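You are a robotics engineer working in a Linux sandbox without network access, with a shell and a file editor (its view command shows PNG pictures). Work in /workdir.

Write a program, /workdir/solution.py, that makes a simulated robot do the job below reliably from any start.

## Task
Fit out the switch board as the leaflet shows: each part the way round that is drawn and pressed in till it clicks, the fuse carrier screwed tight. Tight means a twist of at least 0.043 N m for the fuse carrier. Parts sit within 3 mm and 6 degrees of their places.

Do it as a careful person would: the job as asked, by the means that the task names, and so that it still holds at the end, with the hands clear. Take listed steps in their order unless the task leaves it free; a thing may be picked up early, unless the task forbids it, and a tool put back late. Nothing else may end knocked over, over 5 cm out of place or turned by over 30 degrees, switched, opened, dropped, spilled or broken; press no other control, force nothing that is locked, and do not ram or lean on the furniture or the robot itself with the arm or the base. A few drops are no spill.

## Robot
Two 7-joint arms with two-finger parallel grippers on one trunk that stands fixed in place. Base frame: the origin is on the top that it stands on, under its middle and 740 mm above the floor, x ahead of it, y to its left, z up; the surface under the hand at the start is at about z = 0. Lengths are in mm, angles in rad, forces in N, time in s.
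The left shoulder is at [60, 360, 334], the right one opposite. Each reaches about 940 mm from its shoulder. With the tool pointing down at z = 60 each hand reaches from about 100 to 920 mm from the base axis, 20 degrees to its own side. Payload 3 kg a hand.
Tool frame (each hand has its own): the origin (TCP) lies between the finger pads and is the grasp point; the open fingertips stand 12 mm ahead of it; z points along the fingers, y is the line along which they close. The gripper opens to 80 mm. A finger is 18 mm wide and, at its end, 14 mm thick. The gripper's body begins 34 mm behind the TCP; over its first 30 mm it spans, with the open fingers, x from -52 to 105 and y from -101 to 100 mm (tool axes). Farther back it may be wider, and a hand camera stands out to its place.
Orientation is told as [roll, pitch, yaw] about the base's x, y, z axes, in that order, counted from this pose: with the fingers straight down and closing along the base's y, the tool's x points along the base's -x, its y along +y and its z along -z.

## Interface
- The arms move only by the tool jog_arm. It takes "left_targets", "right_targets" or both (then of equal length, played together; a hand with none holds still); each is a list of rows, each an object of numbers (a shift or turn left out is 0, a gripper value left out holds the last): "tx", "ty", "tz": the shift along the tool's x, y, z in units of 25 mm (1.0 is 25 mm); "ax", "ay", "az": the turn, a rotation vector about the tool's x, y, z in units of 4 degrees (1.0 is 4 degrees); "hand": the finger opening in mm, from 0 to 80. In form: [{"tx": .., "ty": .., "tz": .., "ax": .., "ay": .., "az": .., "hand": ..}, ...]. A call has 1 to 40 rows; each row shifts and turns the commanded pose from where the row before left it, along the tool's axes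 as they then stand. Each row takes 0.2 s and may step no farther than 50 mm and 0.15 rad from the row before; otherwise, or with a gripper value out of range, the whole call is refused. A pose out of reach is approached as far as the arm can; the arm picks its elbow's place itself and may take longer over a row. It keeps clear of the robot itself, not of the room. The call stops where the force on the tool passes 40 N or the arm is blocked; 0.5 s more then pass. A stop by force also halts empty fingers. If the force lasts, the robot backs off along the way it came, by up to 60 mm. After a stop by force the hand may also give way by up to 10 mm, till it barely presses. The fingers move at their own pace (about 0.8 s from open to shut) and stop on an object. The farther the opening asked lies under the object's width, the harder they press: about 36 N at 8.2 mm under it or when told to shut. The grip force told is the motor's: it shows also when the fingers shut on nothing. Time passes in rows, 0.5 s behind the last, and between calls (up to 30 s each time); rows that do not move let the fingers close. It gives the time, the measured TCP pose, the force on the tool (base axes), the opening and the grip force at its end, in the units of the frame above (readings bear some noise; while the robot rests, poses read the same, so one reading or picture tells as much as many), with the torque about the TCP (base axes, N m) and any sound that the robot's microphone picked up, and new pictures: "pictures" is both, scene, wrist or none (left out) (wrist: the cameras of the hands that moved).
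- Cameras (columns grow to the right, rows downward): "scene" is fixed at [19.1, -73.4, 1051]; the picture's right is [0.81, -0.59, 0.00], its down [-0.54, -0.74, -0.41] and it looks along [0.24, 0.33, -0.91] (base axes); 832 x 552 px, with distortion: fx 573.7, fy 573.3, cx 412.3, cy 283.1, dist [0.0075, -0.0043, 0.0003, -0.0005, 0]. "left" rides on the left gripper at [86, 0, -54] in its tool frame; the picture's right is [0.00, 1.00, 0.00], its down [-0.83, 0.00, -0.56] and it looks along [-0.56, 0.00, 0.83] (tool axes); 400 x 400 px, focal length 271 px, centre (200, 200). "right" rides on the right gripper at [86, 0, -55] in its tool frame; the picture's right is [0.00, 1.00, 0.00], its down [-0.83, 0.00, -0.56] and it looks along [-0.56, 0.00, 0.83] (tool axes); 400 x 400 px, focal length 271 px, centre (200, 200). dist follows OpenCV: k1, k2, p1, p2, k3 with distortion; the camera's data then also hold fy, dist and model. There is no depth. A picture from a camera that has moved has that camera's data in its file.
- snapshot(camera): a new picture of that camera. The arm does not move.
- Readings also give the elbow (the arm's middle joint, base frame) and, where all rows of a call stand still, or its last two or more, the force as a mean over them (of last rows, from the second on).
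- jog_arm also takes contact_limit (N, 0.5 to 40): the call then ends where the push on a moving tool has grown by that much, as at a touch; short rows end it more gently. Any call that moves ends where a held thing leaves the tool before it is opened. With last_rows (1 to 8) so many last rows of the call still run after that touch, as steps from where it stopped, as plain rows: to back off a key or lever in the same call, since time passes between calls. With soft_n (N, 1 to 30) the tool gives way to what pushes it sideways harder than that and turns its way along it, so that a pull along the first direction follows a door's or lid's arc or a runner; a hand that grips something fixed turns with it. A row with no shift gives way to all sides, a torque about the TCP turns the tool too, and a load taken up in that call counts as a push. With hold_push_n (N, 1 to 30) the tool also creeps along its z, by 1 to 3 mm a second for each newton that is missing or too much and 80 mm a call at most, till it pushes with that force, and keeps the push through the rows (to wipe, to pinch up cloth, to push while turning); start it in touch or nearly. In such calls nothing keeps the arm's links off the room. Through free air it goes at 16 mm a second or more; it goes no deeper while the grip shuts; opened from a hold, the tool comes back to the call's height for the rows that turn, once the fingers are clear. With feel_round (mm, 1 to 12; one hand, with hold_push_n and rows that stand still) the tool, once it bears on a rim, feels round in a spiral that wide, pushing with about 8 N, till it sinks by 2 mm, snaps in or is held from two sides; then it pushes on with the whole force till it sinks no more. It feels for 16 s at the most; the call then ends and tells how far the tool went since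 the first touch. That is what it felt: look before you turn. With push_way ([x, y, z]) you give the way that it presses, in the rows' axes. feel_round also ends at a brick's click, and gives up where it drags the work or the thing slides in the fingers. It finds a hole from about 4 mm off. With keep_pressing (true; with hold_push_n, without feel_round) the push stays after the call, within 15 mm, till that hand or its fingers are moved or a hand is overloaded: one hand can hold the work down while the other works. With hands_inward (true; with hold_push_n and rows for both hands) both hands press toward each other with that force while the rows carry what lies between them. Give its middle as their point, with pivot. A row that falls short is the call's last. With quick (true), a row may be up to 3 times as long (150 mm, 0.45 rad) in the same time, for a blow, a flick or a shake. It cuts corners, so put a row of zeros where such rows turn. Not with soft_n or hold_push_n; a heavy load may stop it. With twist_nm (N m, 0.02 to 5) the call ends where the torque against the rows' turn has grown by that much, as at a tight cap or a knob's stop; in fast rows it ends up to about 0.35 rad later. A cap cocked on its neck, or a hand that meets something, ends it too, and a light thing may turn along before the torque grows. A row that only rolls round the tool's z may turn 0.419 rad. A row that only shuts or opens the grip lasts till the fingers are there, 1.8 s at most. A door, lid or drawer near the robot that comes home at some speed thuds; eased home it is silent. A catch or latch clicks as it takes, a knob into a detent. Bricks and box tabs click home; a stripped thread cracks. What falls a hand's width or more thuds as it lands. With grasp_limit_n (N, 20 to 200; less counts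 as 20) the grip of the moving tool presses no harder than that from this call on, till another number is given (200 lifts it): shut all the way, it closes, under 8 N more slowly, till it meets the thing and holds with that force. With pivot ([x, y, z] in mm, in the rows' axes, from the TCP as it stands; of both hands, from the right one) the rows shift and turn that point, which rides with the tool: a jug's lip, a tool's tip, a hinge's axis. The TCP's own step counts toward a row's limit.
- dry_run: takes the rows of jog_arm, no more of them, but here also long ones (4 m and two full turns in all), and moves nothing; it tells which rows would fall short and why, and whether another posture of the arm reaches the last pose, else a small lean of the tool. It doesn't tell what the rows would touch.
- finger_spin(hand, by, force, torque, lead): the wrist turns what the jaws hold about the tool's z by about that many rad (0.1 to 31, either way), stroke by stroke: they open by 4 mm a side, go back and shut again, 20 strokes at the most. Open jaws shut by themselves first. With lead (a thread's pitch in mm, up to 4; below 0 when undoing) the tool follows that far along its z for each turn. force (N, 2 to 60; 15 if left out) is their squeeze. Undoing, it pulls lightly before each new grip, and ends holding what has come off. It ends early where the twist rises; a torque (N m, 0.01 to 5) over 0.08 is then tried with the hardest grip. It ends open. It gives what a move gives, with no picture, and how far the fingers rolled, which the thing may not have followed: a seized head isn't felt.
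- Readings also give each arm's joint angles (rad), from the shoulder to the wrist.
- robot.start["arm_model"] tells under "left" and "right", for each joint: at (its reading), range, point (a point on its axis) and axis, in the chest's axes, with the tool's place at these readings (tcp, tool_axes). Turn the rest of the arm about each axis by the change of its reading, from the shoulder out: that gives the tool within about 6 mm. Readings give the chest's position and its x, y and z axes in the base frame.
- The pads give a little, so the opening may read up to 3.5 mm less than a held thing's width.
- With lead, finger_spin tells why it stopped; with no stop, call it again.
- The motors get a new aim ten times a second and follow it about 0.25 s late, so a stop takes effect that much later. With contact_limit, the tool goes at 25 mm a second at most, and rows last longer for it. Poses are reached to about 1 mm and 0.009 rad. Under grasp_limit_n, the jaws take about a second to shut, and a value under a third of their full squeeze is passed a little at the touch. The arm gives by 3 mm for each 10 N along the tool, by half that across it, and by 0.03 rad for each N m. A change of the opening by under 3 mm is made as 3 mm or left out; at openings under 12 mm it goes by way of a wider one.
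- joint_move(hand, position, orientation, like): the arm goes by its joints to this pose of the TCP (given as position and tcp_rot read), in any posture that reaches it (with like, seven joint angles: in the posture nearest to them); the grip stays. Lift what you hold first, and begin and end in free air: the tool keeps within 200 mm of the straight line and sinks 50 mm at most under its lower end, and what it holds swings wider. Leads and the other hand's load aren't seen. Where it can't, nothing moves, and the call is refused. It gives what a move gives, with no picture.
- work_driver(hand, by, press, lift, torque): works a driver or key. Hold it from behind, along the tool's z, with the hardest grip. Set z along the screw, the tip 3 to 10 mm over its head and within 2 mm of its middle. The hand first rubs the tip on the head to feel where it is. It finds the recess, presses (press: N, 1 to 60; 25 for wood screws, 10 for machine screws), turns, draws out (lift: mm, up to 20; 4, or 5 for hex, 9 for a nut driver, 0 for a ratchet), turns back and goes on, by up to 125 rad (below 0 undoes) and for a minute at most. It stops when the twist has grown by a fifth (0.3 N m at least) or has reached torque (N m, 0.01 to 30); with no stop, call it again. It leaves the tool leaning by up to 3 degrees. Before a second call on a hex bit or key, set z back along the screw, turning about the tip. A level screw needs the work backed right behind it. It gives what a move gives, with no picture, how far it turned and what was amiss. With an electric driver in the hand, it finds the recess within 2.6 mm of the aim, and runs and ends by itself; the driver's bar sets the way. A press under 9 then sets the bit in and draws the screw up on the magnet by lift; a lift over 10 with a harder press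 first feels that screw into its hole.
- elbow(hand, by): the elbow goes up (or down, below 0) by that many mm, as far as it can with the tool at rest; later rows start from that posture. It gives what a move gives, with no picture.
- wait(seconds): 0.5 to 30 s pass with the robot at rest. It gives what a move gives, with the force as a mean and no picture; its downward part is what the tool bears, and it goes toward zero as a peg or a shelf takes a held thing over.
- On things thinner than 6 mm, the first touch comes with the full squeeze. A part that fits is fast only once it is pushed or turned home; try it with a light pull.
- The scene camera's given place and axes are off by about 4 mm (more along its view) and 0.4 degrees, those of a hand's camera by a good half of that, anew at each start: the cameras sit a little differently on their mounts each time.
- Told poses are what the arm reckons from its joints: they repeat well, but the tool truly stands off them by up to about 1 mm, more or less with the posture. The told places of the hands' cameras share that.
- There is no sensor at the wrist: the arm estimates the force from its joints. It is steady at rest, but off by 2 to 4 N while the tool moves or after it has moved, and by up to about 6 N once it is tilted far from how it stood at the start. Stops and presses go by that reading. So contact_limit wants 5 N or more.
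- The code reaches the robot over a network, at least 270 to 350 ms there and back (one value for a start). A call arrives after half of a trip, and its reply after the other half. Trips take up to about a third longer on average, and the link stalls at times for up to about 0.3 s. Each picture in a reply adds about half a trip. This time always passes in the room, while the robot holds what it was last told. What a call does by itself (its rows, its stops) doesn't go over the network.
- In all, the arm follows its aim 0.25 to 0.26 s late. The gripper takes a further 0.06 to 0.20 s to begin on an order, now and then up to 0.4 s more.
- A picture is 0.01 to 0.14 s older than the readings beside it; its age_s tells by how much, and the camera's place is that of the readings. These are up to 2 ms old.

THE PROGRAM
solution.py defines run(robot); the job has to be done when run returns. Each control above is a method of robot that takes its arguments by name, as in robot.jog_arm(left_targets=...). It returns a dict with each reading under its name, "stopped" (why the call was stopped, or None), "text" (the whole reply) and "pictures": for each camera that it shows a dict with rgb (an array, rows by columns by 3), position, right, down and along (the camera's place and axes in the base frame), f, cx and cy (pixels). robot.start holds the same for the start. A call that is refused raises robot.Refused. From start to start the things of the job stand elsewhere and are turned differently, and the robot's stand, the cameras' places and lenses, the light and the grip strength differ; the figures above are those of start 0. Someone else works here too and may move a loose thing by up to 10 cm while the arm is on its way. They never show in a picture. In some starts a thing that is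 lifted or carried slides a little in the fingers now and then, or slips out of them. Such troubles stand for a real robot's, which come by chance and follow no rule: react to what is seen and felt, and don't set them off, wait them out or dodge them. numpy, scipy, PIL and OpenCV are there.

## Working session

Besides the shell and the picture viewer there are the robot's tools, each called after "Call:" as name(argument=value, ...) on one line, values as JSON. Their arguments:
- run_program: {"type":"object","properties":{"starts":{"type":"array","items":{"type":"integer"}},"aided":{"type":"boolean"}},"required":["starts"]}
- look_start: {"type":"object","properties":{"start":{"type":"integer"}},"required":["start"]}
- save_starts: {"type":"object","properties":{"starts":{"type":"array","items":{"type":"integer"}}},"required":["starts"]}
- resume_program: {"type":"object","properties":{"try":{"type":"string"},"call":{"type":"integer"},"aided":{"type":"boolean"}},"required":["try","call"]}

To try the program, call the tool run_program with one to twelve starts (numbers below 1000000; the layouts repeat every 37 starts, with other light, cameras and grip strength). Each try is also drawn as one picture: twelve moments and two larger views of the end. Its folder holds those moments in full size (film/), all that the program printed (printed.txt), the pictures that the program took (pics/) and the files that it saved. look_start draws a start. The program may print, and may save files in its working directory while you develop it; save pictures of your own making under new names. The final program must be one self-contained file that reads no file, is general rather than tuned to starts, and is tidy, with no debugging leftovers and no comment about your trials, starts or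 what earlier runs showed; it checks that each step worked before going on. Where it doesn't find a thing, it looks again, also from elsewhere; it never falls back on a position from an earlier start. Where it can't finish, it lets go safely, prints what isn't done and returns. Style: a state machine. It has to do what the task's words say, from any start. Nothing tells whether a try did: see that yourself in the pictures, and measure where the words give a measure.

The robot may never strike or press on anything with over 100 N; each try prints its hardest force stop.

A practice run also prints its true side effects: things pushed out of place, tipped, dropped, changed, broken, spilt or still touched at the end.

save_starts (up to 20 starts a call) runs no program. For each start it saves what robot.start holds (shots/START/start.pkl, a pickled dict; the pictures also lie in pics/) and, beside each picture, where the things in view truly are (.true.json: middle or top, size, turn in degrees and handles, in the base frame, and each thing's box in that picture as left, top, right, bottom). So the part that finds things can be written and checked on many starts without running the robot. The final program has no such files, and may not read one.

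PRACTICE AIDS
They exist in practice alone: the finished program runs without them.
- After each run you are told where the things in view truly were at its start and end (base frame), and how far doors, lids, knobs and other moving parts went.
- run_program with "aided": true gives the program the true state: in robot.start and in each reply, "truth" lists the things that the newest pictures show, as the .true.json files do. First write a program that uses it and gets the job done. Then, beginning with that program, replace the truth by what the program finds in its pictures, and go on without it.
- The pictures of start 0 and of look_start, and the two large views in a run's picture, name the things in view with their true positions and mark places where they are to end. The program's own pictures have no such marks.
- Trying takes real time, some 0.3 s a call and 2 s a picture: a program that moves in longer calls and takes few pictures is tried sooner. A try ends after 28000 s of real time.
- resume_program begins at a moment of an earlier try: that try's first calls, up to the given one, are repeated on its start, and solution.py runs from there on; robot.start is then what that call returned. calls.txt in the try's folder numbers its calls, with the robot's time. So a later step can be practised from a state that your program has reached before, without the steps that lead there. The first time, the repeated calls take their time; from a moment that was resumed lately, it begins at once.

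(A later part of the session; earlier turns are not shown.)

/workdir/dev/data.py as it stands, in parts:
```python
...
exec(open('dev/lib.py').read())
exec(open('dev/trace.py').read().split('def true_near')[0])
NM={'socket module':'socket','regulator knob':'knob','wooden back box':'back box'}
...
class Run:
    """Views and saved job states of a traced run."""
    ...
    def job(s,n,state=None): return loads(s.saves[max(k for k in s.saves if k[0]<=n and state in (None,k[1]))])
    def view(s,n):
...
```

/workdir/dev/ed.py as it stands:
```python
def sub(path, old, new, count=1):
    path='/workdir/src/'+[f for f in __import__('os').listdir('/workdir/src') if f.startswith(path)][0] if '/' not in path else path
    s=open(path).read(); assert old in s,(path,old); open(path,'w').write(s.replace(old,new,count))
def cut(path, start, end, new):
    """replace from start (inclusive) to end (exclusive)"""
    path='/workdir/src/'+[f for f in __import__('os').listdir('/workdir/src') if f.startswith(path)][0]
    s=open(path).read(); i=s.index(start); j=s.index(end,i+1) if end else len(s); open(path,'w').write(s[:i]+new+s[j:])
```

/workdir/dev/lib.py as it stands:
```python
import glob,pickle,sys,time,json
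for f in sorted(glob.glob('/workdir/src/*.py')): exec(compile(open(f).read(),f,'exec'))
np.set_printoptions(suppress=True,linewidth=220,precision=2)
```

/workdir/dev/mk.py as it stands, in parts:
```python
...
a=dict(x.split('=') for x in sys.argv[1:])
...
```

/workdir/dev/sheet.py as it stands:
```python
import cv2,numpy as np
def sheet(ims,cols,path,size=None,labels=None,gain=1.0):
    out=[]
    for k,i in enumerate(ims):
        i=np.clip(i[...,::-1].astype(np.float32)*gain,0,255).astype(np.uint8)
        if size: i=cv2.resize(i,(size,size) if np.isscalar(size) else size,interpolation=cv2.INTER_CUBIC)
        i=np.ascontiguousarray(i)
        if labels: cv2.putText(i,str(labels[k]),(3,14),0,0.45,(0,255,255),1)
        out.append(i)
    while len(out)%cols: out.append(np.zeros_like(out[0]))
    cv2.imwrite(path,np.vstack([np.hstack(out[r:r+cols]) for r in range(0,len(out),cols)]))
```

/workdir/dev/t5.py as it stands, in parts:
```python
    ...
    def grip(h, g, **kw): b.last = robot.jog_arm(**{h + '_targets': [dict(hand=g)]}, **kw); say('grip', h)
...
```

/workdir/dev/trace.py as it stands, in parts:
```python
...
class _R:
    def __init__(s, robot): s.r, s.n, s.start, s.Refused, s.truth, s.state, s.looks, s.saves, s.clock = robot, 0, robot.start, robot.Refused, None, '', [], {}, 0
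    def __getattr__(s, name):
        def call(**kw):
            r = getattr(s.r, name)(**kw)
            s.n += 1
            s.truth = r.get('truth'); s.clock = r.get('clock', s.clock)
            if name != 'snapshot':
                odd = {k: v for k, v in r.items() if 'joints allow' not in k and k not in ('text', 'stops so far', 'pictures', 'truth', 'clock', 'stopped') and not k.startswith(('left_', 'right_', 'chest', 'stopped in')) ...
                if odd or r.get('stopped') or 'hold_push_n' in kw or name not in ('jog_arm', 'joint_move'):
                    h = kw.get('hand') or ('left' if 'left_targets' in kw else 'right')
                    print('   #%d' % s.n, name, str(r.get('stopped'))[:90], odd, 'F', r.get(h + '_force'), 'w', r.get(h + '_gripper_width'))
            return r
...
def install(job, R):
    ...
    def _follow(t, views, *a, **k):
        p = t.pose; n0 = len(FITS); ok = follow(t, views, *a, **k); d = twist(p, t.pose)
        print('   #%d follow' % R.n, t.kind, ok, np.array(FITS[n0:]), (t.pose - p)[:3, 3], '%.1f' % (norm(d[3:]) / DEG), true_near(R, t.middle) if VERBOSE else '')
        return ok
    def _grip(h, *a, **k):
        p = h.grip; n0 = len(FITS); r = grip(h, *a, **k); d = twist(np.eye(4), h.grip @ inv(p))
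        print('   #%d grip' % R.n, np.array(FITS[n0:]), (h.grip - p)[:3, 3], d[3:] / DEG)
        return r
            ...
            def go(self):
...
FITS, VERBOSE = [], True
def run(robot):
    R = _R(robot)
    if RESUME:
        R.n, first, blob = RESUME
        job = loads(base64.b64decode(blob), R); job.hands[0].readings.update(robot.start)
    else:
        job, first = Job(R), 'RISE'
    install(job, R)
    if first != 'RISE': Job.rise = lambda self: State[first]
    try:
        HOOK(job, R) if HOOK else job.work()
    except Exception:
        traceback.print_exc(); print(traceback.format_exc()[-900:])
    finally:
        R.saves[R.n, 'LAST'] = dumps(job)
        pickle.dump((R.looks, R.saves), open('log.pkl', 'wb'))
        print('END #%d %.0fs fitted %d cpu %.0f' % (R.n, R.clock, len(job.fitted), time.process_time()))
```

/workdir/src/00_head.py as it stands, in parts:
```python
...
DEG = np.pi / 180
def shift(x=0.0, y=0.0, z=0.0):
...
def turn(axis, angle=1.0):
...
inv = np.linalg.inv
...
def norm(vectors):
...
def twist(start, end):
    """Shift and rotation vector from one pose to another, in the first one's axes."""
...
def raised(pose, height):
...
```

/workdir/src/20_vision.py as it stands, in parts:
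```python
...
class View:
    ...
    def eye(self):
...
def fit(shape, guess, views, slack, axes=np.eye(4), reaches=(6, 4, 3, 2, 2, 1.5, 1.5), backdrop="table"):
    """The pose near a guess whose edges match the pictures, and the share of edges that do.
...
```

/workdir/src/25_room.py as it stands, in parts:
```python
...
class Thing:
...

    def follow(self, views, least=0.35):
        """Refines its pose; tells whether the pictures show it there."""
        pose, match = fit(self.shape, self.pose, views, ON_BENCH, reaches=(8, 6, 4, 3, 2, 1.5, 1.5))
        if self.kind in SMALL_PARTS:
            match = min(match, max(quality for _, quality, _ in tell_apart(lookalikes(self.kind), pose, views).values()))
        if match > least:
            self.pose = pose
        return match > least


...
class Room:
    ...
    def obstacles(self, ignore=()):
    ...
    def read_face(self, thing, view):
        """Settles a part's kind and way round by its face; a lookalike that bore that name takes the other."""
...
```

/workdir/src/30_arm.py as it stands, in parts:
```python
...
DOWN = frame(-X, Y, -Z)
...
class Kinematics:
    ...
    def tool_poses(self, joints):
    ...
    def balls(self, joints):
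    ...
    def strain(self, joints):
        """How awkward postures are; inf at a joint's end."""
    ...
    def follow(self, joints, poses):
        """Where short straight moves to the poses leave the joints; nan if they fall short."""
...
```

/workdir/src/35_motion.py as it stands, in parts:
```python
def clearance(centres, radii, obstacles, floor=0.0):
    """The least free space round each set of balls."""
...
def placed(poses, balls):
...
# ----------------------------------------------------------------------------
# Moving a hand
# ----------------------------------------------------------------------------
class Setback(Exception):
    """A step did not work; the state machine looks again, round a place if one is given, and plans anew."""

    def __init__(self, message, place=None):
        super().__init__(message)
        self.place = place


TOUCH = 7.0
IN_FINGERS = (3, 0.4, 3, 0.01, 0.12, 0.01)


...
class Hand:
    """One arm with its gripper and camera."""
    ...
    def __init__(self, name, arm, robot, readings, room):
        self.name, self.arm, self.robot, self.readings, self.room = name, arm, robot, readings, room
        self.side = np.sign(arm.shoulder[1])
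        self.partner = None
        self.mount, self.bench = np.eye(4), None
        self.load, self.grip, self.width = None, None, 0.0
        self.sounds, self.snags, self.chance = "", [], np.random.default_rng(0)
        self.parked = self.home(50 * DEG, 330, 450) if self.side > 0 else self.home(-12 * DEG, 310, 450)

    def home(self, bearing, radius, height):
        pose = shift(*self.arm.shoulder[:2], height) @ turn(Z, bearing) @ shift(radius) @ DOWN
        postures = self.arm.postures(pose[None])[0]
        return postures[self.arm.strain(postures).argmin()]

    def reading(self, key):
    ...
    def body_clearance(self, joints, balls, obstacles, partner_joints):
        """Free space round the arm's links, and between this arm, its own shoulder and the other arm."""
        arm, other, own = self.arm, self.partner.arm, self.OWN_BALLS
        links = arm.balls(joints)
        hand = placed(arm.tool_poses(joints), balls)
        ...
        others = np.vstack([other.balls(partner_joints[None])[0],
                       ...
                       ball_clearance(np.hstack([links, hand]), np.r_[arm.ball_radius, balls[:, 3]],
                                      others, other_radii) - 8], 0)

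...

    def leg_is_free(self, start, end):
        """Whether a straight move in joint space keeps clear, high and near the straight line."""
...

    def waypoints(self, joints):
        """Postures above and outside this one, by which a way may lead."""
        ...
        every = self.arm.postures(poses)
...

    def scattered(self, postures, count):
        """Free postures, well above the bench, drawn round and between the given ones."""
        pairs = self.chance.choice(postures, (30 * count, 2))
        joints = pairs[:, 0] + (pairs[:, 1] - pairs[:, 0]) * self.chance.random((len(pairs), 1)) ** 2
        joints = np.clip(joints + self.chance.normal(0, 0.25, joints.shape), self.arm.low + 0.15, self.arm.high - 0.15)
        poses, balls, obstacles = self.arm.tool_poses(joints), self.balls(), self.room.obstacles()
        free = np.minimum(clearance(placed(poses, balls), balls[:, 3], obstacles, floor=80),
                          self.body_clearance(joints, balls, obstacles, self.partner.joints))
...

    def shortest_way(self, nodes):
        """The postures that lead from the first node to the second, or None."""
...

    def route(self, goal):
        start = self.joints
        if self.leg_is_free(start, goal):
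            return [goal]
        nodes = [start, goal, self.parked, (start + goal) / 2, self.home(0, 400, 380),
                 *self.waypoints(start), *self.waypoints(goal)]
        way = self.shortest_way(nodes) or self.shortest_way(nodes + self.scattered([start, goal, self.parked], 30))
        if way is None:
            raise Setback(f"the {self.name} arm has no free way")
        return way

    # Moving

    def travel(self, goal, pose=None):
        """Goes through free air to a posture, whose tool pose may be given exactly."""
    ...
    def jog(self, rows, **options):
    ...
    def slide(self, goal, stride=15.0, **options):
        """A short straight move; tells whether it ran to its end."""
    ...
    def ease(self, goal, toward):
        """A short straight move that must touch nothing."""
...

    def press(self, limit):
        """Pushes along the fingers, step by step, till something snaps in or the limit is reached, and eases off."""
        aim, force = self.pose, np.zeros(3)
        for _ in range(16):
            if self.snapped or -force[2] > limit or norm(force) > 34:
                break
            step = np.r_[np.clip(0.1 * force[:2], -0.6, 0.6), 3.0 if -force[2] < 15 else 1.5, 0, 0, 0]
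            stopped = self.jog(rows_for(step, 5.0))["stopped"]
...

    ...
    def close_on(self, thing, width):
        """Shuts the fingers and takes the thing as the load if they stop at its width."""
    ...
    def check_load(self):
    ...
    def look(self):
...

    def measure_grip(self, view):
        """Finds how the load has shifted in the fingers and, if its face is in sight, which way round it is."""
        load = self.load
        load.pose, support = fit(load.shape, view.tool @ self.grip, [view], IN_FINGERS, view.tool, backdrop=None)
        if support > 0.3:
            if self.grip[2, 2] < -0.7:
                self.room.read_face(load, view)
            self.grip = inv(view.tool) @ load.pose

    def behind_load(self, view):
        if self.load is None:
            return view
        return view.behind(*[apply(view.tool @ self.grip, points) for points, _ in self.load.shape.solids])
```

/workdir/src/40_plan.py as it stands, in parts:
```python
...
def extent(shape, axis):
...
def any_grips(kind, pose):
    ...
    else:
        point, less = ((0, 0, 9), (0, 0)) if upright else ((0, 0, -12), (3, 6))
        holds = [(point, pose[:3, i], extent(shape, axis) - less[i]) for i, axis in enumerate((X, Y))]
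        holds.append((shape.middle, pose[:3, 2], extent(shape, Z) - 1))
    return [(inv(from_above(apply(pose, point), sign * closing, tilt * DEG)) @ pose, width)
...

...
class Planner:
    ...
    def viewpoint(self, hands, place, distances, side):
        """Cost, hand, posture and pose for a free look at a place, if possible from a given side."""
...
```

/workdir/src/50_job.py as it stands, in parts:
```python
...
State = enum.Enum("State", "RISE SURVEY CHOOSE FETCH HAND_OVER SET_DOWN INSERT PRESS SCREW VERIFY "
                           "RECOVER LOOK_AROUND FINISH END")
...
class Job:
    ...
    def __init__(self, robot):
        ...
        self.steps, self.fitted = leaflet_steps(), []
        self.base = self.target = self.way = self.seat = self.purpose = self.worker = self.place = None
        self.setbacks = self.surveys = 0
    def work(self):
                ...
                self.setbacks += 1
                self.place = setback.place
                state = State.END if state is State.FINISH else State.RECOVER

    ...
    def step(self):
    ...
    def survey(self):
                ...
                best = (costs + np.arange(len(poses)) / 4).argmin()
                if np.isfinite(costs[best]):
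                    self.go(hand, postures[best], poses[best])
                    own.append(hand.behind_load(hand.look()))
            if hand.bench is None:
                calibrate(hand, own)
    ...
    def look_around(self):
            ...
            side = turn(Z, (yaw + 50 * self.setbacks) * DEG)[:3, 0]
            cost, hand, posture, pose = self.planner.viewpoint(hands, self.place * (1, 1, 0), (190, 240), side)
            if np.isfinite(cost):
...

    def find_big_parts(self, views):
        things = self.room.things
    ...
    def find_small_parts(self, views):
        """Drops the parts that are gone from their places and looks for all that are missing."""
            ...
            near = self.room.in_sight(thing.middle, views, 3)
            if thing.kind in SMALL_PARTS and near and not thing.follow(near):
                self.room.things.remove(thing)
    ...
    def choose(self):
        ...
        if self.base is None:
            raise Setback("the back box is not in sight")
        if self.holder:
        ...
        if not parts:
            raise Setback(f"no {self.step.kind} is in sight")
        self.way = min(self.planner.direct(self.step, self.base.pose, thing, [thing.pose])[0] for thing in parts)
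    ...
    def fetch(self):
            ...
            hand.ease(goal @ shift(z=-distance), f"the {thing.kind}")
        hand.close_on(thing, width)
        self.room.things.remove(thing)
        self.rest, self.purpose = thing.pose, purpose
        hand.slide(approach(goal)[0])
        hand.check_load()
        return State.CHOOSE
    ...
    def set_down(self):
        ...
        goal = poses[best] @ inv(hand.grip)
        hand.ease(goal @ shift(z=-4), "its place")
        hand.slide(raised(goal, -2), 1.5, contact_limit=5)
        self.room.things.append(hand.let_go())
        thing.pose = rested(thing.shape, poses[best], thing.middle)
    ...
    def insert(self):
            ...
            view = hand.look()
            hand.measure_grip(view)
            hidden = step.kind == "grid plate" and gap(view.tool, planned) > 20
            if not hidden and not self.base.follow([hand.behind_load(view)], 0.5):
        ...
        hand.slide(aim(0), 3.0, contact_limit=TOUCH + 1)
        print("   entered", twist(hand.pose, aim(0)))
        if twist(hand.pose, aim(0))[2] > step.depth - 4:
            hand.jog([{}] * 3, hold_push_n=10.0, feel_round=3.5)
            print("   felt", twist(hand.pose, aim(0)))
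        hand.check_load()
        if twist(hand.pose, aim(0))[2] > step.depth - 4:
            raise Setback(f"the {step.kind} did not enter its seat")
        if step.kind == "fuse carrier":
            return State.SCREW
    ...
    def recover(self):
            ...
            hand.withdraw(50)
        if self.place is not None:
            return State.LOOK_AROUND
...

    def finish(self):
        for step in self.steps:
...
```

View /workdir/tmp/a.png

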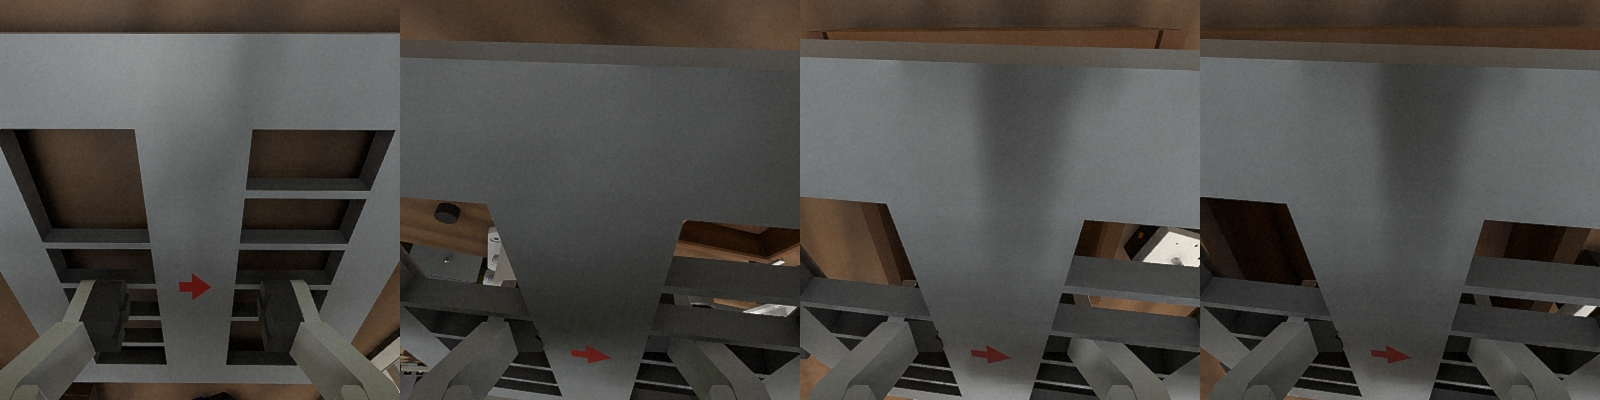

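```bash
cd /workdir && cat > tmp/a.py <<'EOF'
exec(open('dev/data.py').read())
r=Run('014')
def show(h,a,b):
    print(h.name,'partner',h.partner.joints)
    line=h.arm.tool_poses(np.array([a,b]))[:,:3,3]
    for s in np.linspace(0,1,6):
        q=a+(b-a)*s; P=h.arm.tool_poses(q[None]); balls=h.balls(); L=h.arm.balls(q[None])
        print('  ',q,P[0,:3,3].round(),'dev %.0f'%norm(P[0,:3,3]-line[0]-(line[1]-line[0])*s),'body',h.body_clearance(q[None],balls,h.room.obstacles(),h.partner.joints),'hand-body',clearance(placed(P,balls),balls[:,3],h.room.body,-500),'links-body',clearance(L[:,5:],h.arm.ball_radius[5:],h.room.body,-500))
for n,name in ((147,'left'),(219,'right'),(287,'right')):
    j=r.job(n,'RECOVER'); h=[h for h in j.hands if h.name==name][0]; way=h.route(h.snags[-1]); print(n,len(way)); show(h,h.joints,way[0])
r=Run('011'); j=r.job(36,'RECOVER'); h=j.holder; show(h,h.joints,h.snags[0])
EOF
python3 tmp/a.py
```

```text
147 1
left partner [-0.2  -0.8  -0.01  2.47 -0.    1.47  0.  ]
   [ 1.26  0.26  0.04  2.52 -0.02  0.37  0.56] [179. -85.  83.] dev 0 body [64.33] hand-body [22.69] links-body [64.33]
   [ 1.28  0.26 -0.06  2.49  0.37  0.41 -0.02] [221. -77.  85.] dev 9 body [83.54] hand-body [76.44] links-body [83.54]
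   [ 1.29  0.27 -0.15  2.46  0.75  0.45 -0.61] [258. -71.  89.] dev 15 body [100.03] hand-body [121.08] links-body [100.03]
   [ 1.3   0.27 -0.25  2.44  1.13  0.49 -1.2 ] [294. -69.  98.] dev 17 body [100.25] hand-body [141.65] links-body [100.25]
   [ 1.32  0.28 -0.34  2.41  1.51  0.54 -1.79] [333. -70. 111.] dev 12 body [101.39] hand-body [590.44] links-body [101.39]
   [ 1.33  0.29 -0.44  2.38  1.9   0.58 -2.37] [380. -70. 130.] dev 0 body [103.41] hand-body [588.64] links-body [103.41]
219 1
right partner [-0.84 -0.73 -0.02  2.43 -0.02  1.44  0.02]
   [ 0.35 -0.12  0.2   2.08  0.13  1.24 -1.  ] [480. -75. 375.] dev 0 body [196.3] hand-body [858.13] links-body [196.3]
   [ 0.5   0.02  0.21  2.    0.15  1.2  -1.2 ] [457.  11. 345.] dev 39 body [182.32] hand-body [827.2] links-body [182.32]
   [ 0.64  0.16  0.22  1.92  0.17  1.15 -1.4 ] [417.  94. 310.] dev 59 body [161.68] hand-body [792.11] links-body [161.68]
   [ 0.79  0.29  0.23  1.84  0.2   1.11 -1.6 ] [358. 170. 270.] dev 59 body [134.84] hand-body [753.23] links-body [134.84]
   [ 0.93  0.43  0.23  1.77  0.22  1.06 -1.79] [283. 234. 226.] dev 40 body [87.84] hand-body [145.85] links-body [102.45]
   [ 1.08  0.57  0.24  1.69  0.24  1.01 -1.99] [196. 283. 179.] dev 0 body [3.51] hand-body [41.18] links-body [65.4]
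287 1
right partner [-0.84 -0.73 -0.02  2.43 -0.01  1.44  0.01]
   [ 1.04  0.38  0.    2.15  0.    0.61 -0.74] [345. 134. 121.] dev 0 body [100.81] hand-body [586.67] links-body [100.81]
   [ 1.08  0.41  0.    2.09  0.    0.64 -0.69] [333. 159. 125.] dev 4 body [91.35] hand-body [590.49] links-body [91.35]
   [ 1.12  0.44  0.    2.03  0.    0.67 -0.64] [318. 183. 129.] dev 6 body [81.67] hand-body [157.35] links-body [81.67]
   [ 1.16  0.47  0.    1.97  0.    0.7  -0.58] [303. 207. 133.] dev 6 body [63.67] hand-body [128.6] links-body [71.82]
   [ 1.2   0.5   0.    1.91  0.    0.73 -0.53] [285. 230. 137.] dev 4 body [40.05] hand-body [99.43] links-body [61.84]
   [ 1.24  0.53  0.    1.85 -0.    0.76 -0.48] [266. 251. 141.] dev 0 body [16.87] hand-body [69.9] links-body [51.79]
left partner [-0.2  -0.8  -0.    2.47 -0.01  1.47  0.  ]
   [-0.48 -0.44  0.2   2.69  0.11  0.88 -1.69] [424. 466. 266.] dev 0 body [196.55] hand-body [748.48] links-body [246.45]
   [-0.05 -0.55 -0.13  2.74 -0.18  0.91 -1.99] [415. 435. 287.] dev 55 body [186.63] hand-body [762.36] links-body [239.71]
   [ 0.38 -0.67 -0.46  2.78 -0.46  0.95 -2.28] [409. 398. 283.] dev 87 body [135.37] hand-body [753.3] links-body [226.38]
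   [ 0.81 -0.78 -0.79  2.83 -0.75  0.98 -2.57] [401. 347. 252.] dev 90 body [140.99] hand-body [721.86] links-body [204.8]
   [ 1.24 -0.9  -1.13  2.87 -1.04  1.01 -2.86] [377. 277. 197.] dev 62 body [137.46] hand-body [121.] links-body [174.49]
   [ 1.67 -1.01 -1.46  2.92 -1.33  1.05 -3.15] [313. 200. 129.] dev 0 body [114.74] hand-body [94.65] links-body [136.14]
```

```bash
cd /workdir && tail -1 runs/014_start0/calls.txt; python3 - <<'EOF'
exec(open('dev/ed.py').read())
# routes: waypoints must be free in their own right
cut('35','    def leg_is_free(','    def waypoints(','''    def headroom(self, joints):
        """For rows of joint angles: the tool's places, the free space round the arm and the hand's height."""
        poses, balls, obstacles = self.arm.tool_poses(joints), self.balls(), self.room.obstacles()
        centres = placed(poses, balls)
        free = np.minimum(clearance(centres, balls[:, 3], obstacles),
                          self.body_clearance(joints, balls, obstacles, self.partner.joints))
        return poses[:, :3, 3], free, (centres[..., 2] - balls[:, 3]).min(1)

    def leg_is_free(self, start, end):
        """Whether a straight move in joint space keeps clear, high and near the straight line."""
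        share = np.linspace(0, 1, int(abs(end - start).max() / 0.06) + 3)[:, None]
        places, free, lowest = self.headroom(start + (end - start) * share)
        covered = share[:, 0] * abs(end - start).max()
        needed = np.minimum(min(free[0], 4.0) - 3 + 40 * covered, min(free[-1], 4.0) - 3 + 40 * covered[::-1])
        line = places[0] + (places[-1] - places[0]) * share
        return ((free >= np.minimum(needed, 16)).all() and lowest.min() > min(lowest[0], lowest[-1], 75) - 8
                and norm(places - line).max() < 150 and places[:, 2].min() > min(places[0, 2], places[-1, 2]) - 35)

''')
cut('35','    def scattered(','    def shortest_way(','''    def scattered(self, postures, count):
        """Postures drawn round and between the given ones."""
        pairs = self.chance.choice(postures, (count, 2))
        joints = pairs[:, 0] + (pairs[:, 1] - pairs[:, 0]) * self.chance.random((count, 1)) ** 2
        return np.clip(joints + self.chance.normal(0, 0.25, joints.shape), self.arm.low + 0.15, self.arm.high - 0.15)

''')
cut('35','    def route(','    # Moving','''    def route(self, goal):
        start = self.joints
        if self.leg_is_free(start, goal):
            return [goal]
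        stops = np.array([self.parked, (start + goal) / 2, self.home(0, 400, 380), *self.waypoints(start),
                          *self.waypoints(goal), *self.scattered([start, goal, self.parked], 400)])
        _, free, lowest = self.headroom(stops)
        stops = stops[(free > 20) & (lowest > 85) & (self.arm.tool_poses(stops)[:, 2, 2] < -0.4)]
        way = self.shortest_way([start, goal, *stops[:12]]) or self.shortest_way([start, goal, *stops[:45]])
        if way is None:
            raise Setback(f"the {self.name} arm has no free way")
        return way

''')
sub('35','''        self.parked = self.home(50 * DEG, 330, 450) if self.side > 0 else self.home(-12 * DEG, 310, 450)

    def home(self, bearing, radius, height):
        pose = shift(*self.arm.shoulder[:2], height) @ turn(Z, bearing) @ shift(radius) @ DOWN
        postures = self.arm.postures(pose[None])[0]
        return postures[self.arm.strain(postures).argmin()]
''','''        self.parked = self.home(55 * DEG, 330, 450, 0.4) if self.side > 0 else self.home(-12 * DEG, 310, 450)

    def home(self, bearing, radius, height, shoulder=None):
        """An easy posture with the fingers down, if asked with the first joint near a given angle."""
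        pose = shift(*self.arm.shoulder[:2], height) @ turn(Z, bearing) @ shift(radius) @ DOWN
        postures = self.arm.postures(pose[None])[0]
        costs = self.arm.strain(postures)
        return postures[np.nanargmin(costs if shoulder is None else costs + 2 * abs(postures[:, 0] - shoulder))]
''')
sub('35','''others, other_radii) - 8], 0)''','''others, other_radii) - 18], 0)''')
cut('35','    def measure_grip(','    def behind_load','''    def measure_grip(self, view):
        """Finds how the load has shifted in the fingers and, if its face is in sight, which way round it is."""
        load = self.load

        def fitted(x, z, tilt):
            guess = view.tool @ shift(x, 0, z) @ turn(Y, tilt * DEG) @ self.grip
            return fit(load.shape, guess, [view], IN_FINGERS, view.tool, backdrop=None)

        pose, support = fitted(0, 0, 0)
        if support < 0.55:
            slips = itertools.product((0, -4, 4), (0, -5, 5, 10), (0, -8, 8, -17, 17))
            pose, support = max((fitted(*slip) for slip in slips), key=lambda result: result[1])
        if support < 0.35:
            return False
        load.pose = pose
        if self.grip[2, 2] < -0.7:
            self.room.read_face(load, view)
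        self.grip = inv(view.tool) @ load.pose
        return True

''')
sub('35','''    def __init__(self, message, place=None):
        super().__init__(message)
        self.place = place
''','''    def __init__(self, message, place=None):
        super().__init__(message)
        self.place = place


class Missing(Setback):
    """A part is nowhere to be seen; the whole bench is searched again."""
''')
sub('35','''    def press(self, limit):
        """Pushes along the fingers, step by step, till something snaps in or the limit is reached, and eases off."""
        aim, force = self.pose, np.zeros(3)
        for _ in range(16):
            if self.snapped or -force[2] > limit or norm(force) > 34:
                break
''','''    def press(self, limit, steps=16):
        """Pushes along the fingers, step by step, till something snaps in or the limit is reached, and eases off."""
        aim, force = self.pose, np.zeros(3)
        for _ in range(steps):
            if self.snapped or -force[2] > limit or norm(force) > 34:
                break
''')
cut('40','''        point, less =''','''        holds.append''','''        holds = [((0, 0, 9 if upright else 3), pose[:3, i], extent(shape, axis)) for i, axis in enumerate((X, Y))]
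''')
sub('25','def follow(self, views, least=0.35)','def follow(self, views, least)')
# job
sub('50','not thing.follow(near):','not thing.follow(near, 0.2):')
sub('50','''                self.place = setback.place
''','''                self.setback = setback
''')
sub('50','self.worker = self.place = None','self.worker = self.setback = self.rest = None')
sub('50','''                if np.isfinite(costs[best]):
                    self.go(hand, postures[best], poses[best])
                    own.append(hand.behind_load(hand.look()))
''','''                own += self.look_from(costs[best], hand, postures[best], poses[best])
''')
cut('50','''            cost, hand, posture, pose = self.planner.viewpoint''','''    def find_big_parts''','''            views += self.look_from(*self.planner.viewpoint(hands, self.setback.place * (1, 1, 0), (190, 240), side))
        if views:
            self.find_big_parts(views)
        if views and not self.holder:
            self.find_small_parts(views)
        return State.CHOOSE

    def look_from(self, cost, hand, posture, pose):
        """The picture from a pose, in a list that is empty if there is no way there."""
        try:
            if np.isfinite(cost):
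                self.go(hand, posture, pose)
                return [hand.behind_load(hand.look())]
        except Setback as setback:
            if setback.place is not None:
                raise
        return []

''')
sub('50','raise Setback("the back box is not in sight")','raise Missing("the back box is not in sight")')
sub('50','raise Setback(f"no {self.step.kind} is in sight")','raise Missing(f"no {self.step.kind} is in sight")')
cut('50','''        if self.place is not None:''','''    def finish''','''        if isinstance(self.setback, Missing) or self.setbacks % 5 == 0 and not self.holder:
            return State.SURVEY
        return State.CHOOSE if self.setback.place is None else State.LOOK_AROUND

''')
sub('50','''        hand.close_on(thing, width)
        self.room''','''        hand.snags.append(posture)
        hand.close_on(thing, width)
        hand.snags.pop()
        self.room''')
sub('50','''            hand.measure_grip(view)
            hidden''','''            if not hand.measure_grip(view):
                self.purpose = State.SET_DOWN
                raise Setback(f"the {step.kind} sits badly in the fingers")
            hidden''')
cut('50','''        print("   entered"''','''        hand.check_load()''','''        print("   entered", twist(hand.pose, aim(0)))
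        if twist(hand.pose, aim(0))[2] > step.depth - 5:
            hand.press(10, steps=4)
            print("   nudged", twist(hand.pose, aim(0)))
        if twist(hand.pose, aim(0))[2] > step.depth - 4:
            hand.jog([{}] * 3, hold_push_n=10.0, feel_round=3.5)
            print("   felt", twist(hand.pose, aim(0)))
''')
sub('50','''        hand.ease(goal @ shift(z=-4), "its place")
        hand.slide(raised(goal, -2), 1.5, contact_limit=5)
''','''        if hand.slide(goal @ shift(z=-4), 4.0, contact_limit=TOUCH):
            hand.slide(raised(goal, -3), 1.5, contact_limit=5)
''')
s=open('dev/trace.py').read()
s=s.replace("        print('   #%d follow' % R.n,","        if R.state in ('FETCH', 'INSERT', 'VERIFY', 'PRESS') or not ok: print('   #%d follow' % R.n,")
s=s.replace("if 'joints allow' not in k and k not in","if 'joints allow' not in k and not k.startswith('stopped') and k not in")
s=s.replace("            if name != 'snapshot':","            if name == 'joint_move' and abs(np.array(r[kw['hand'] + '_joint angles']) - kw['like']).max() > 0.25: print('   #%d POSTURE' % s.n, np.array(kw['like']), r[kw['hand'] + '_joint angles'])\n            if name != 'snapshot':")
s=s.replace("np.array(FITS[n0:]), (h.grip","np.array(FITS[n0:] if len(FITS) - n0 < 4 else [FITS[n0], max(FITS[n0:]), FITS[-1]]), (h.grip")
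s=s.replace("job.hands[0].readings.update(robot.start)","job.hands[0].readings.update(robot.start)\n        for h, f in zip(job.hands, Job_fresh(job, R)): h.parked = f")
s=s.replace("def run(robot):","def Job_fresh(job, R): return [Hand(h.name, h.arm, R, h.readings, job.room).parked for h in job.hands]\ndef run(robot):")
open('dev/trace.py','w').write(s)
EOF
cat > dev/show.py <<'EOF'
"""show.py run [from [to]] : condensed trace; -v for all lines"""
import sys,glob,re
v='-v' in sys.argv; a=[x for x in sys.argv[1:] if x!='-v']
lo=int(a[1]) if len(a)>1 else 0; hi=int(a[2]) if len(a)>2 else 1e9
for f in sorted(glob.glob(f'/workdir/runs/{a[0]}*/printed.txt')):
    print('==',f.split('/')[-2]); n=0; out=[]; seq=[]
    for l in open(f):
        l=l.rstrip(); m=re.match(r'\s*#(\d+)',l); n=int(m[1]) if m else n
        if not lo<=n<=hi: continue
        if v: out.append(re.sub(r' +',' ',re.sub(r'\[\(.*','',l))[:190]); continue
        m=re.match(r'#\d+ \d+s (\w+) ?(.*)',l)
        if m: seq.append(m[1][0]+m[1][1].lower()+(':'+m[2].split()[-1][:4] if m[1]=='VERIFY' and m[2] else '')); continue
        odd=not l.startswith(' ') or 'POSTURE' in l or 'passed its limit' in l or ('False' in l and 'follow' in l) or 'out of reach' in l or 'felt' in l or ('pressed' in l and 'snap' not in l) or 'left the' in l or 'NOTE' in l
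        if odd:
            if seq: out.append('  '+' '.join(seq)); seq=[]
            out.append('#%d '%n+re.sub(r' +',' ',re.sub(r'\[\(.*','',l))[:170])
    if seq: out.append('  '+' '.join(seq))
    print('\n'.join(out))
EOF
cat > tmp/a.py <<'EOF'
exec(open('dev/data.py').read())
r=Run('014'); j=r.job(300,'CHOOSE'); h=j.hands[1]; q=Hand(h.name,h.arm,None,h.readings,j.room).parked; print(q,h.arm.balls(q[None])[0].round()[[0,1,4,5,6,10]])
j=r.job(43,'INSERT'); h=j.holder; v=r.view(45); g=h.grip; t=time.time(); print(h.measure_grip(v),time.time()-t,twist(np.eye(4),h.grip@inv(g)))
EOF
python3 tmp/a.py; python3 dev/mk.py resume=014,300,CHOOSE
```

```text
718 1521.4 s joint_move
[ 0.42 -1.28 -0.74  2.35 -0.74  1.88  0.85] [[  33.  301.  334.]
 [  86.  419.  334.]
 [-161.  459.  407.]
 [-184.  489.  516.]
 [-172.  565.  451.]
 [ 162.  621.  657.]]
False 1.449751615524292 [ 0.  0. -0. -0. -0. -0.]
```

```bash
cd /workdir; ls; ls dev src; wc -l src/*.py
```

```text
dev
pics
runs
shots
solution.py
src
start0
tmp
dev:
base.py
data.py
det.py
ed.py
geo.py
geo2.py
geo3.py
kin.py
lib.py
mk.py
sheet.py
show.py
t1.py
t2.py
t3.py
t4.py
t5.py
t6.py
t7.py
trace.py

src:
00_head.py
10_parts.py
20_vision.py
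25_room.py
30_arm.py
35_motion.py
40_plan.py
50_job.py
   75 src/00_head.py
  165 src/10_parts.py
  223 src/20_vision.py
  348 src/25_room.py
  143 src/30_arm.py
  330 src/35_motion.py
  217 src/40_plan.py
  305 src/50_job.py
 1806 total
```

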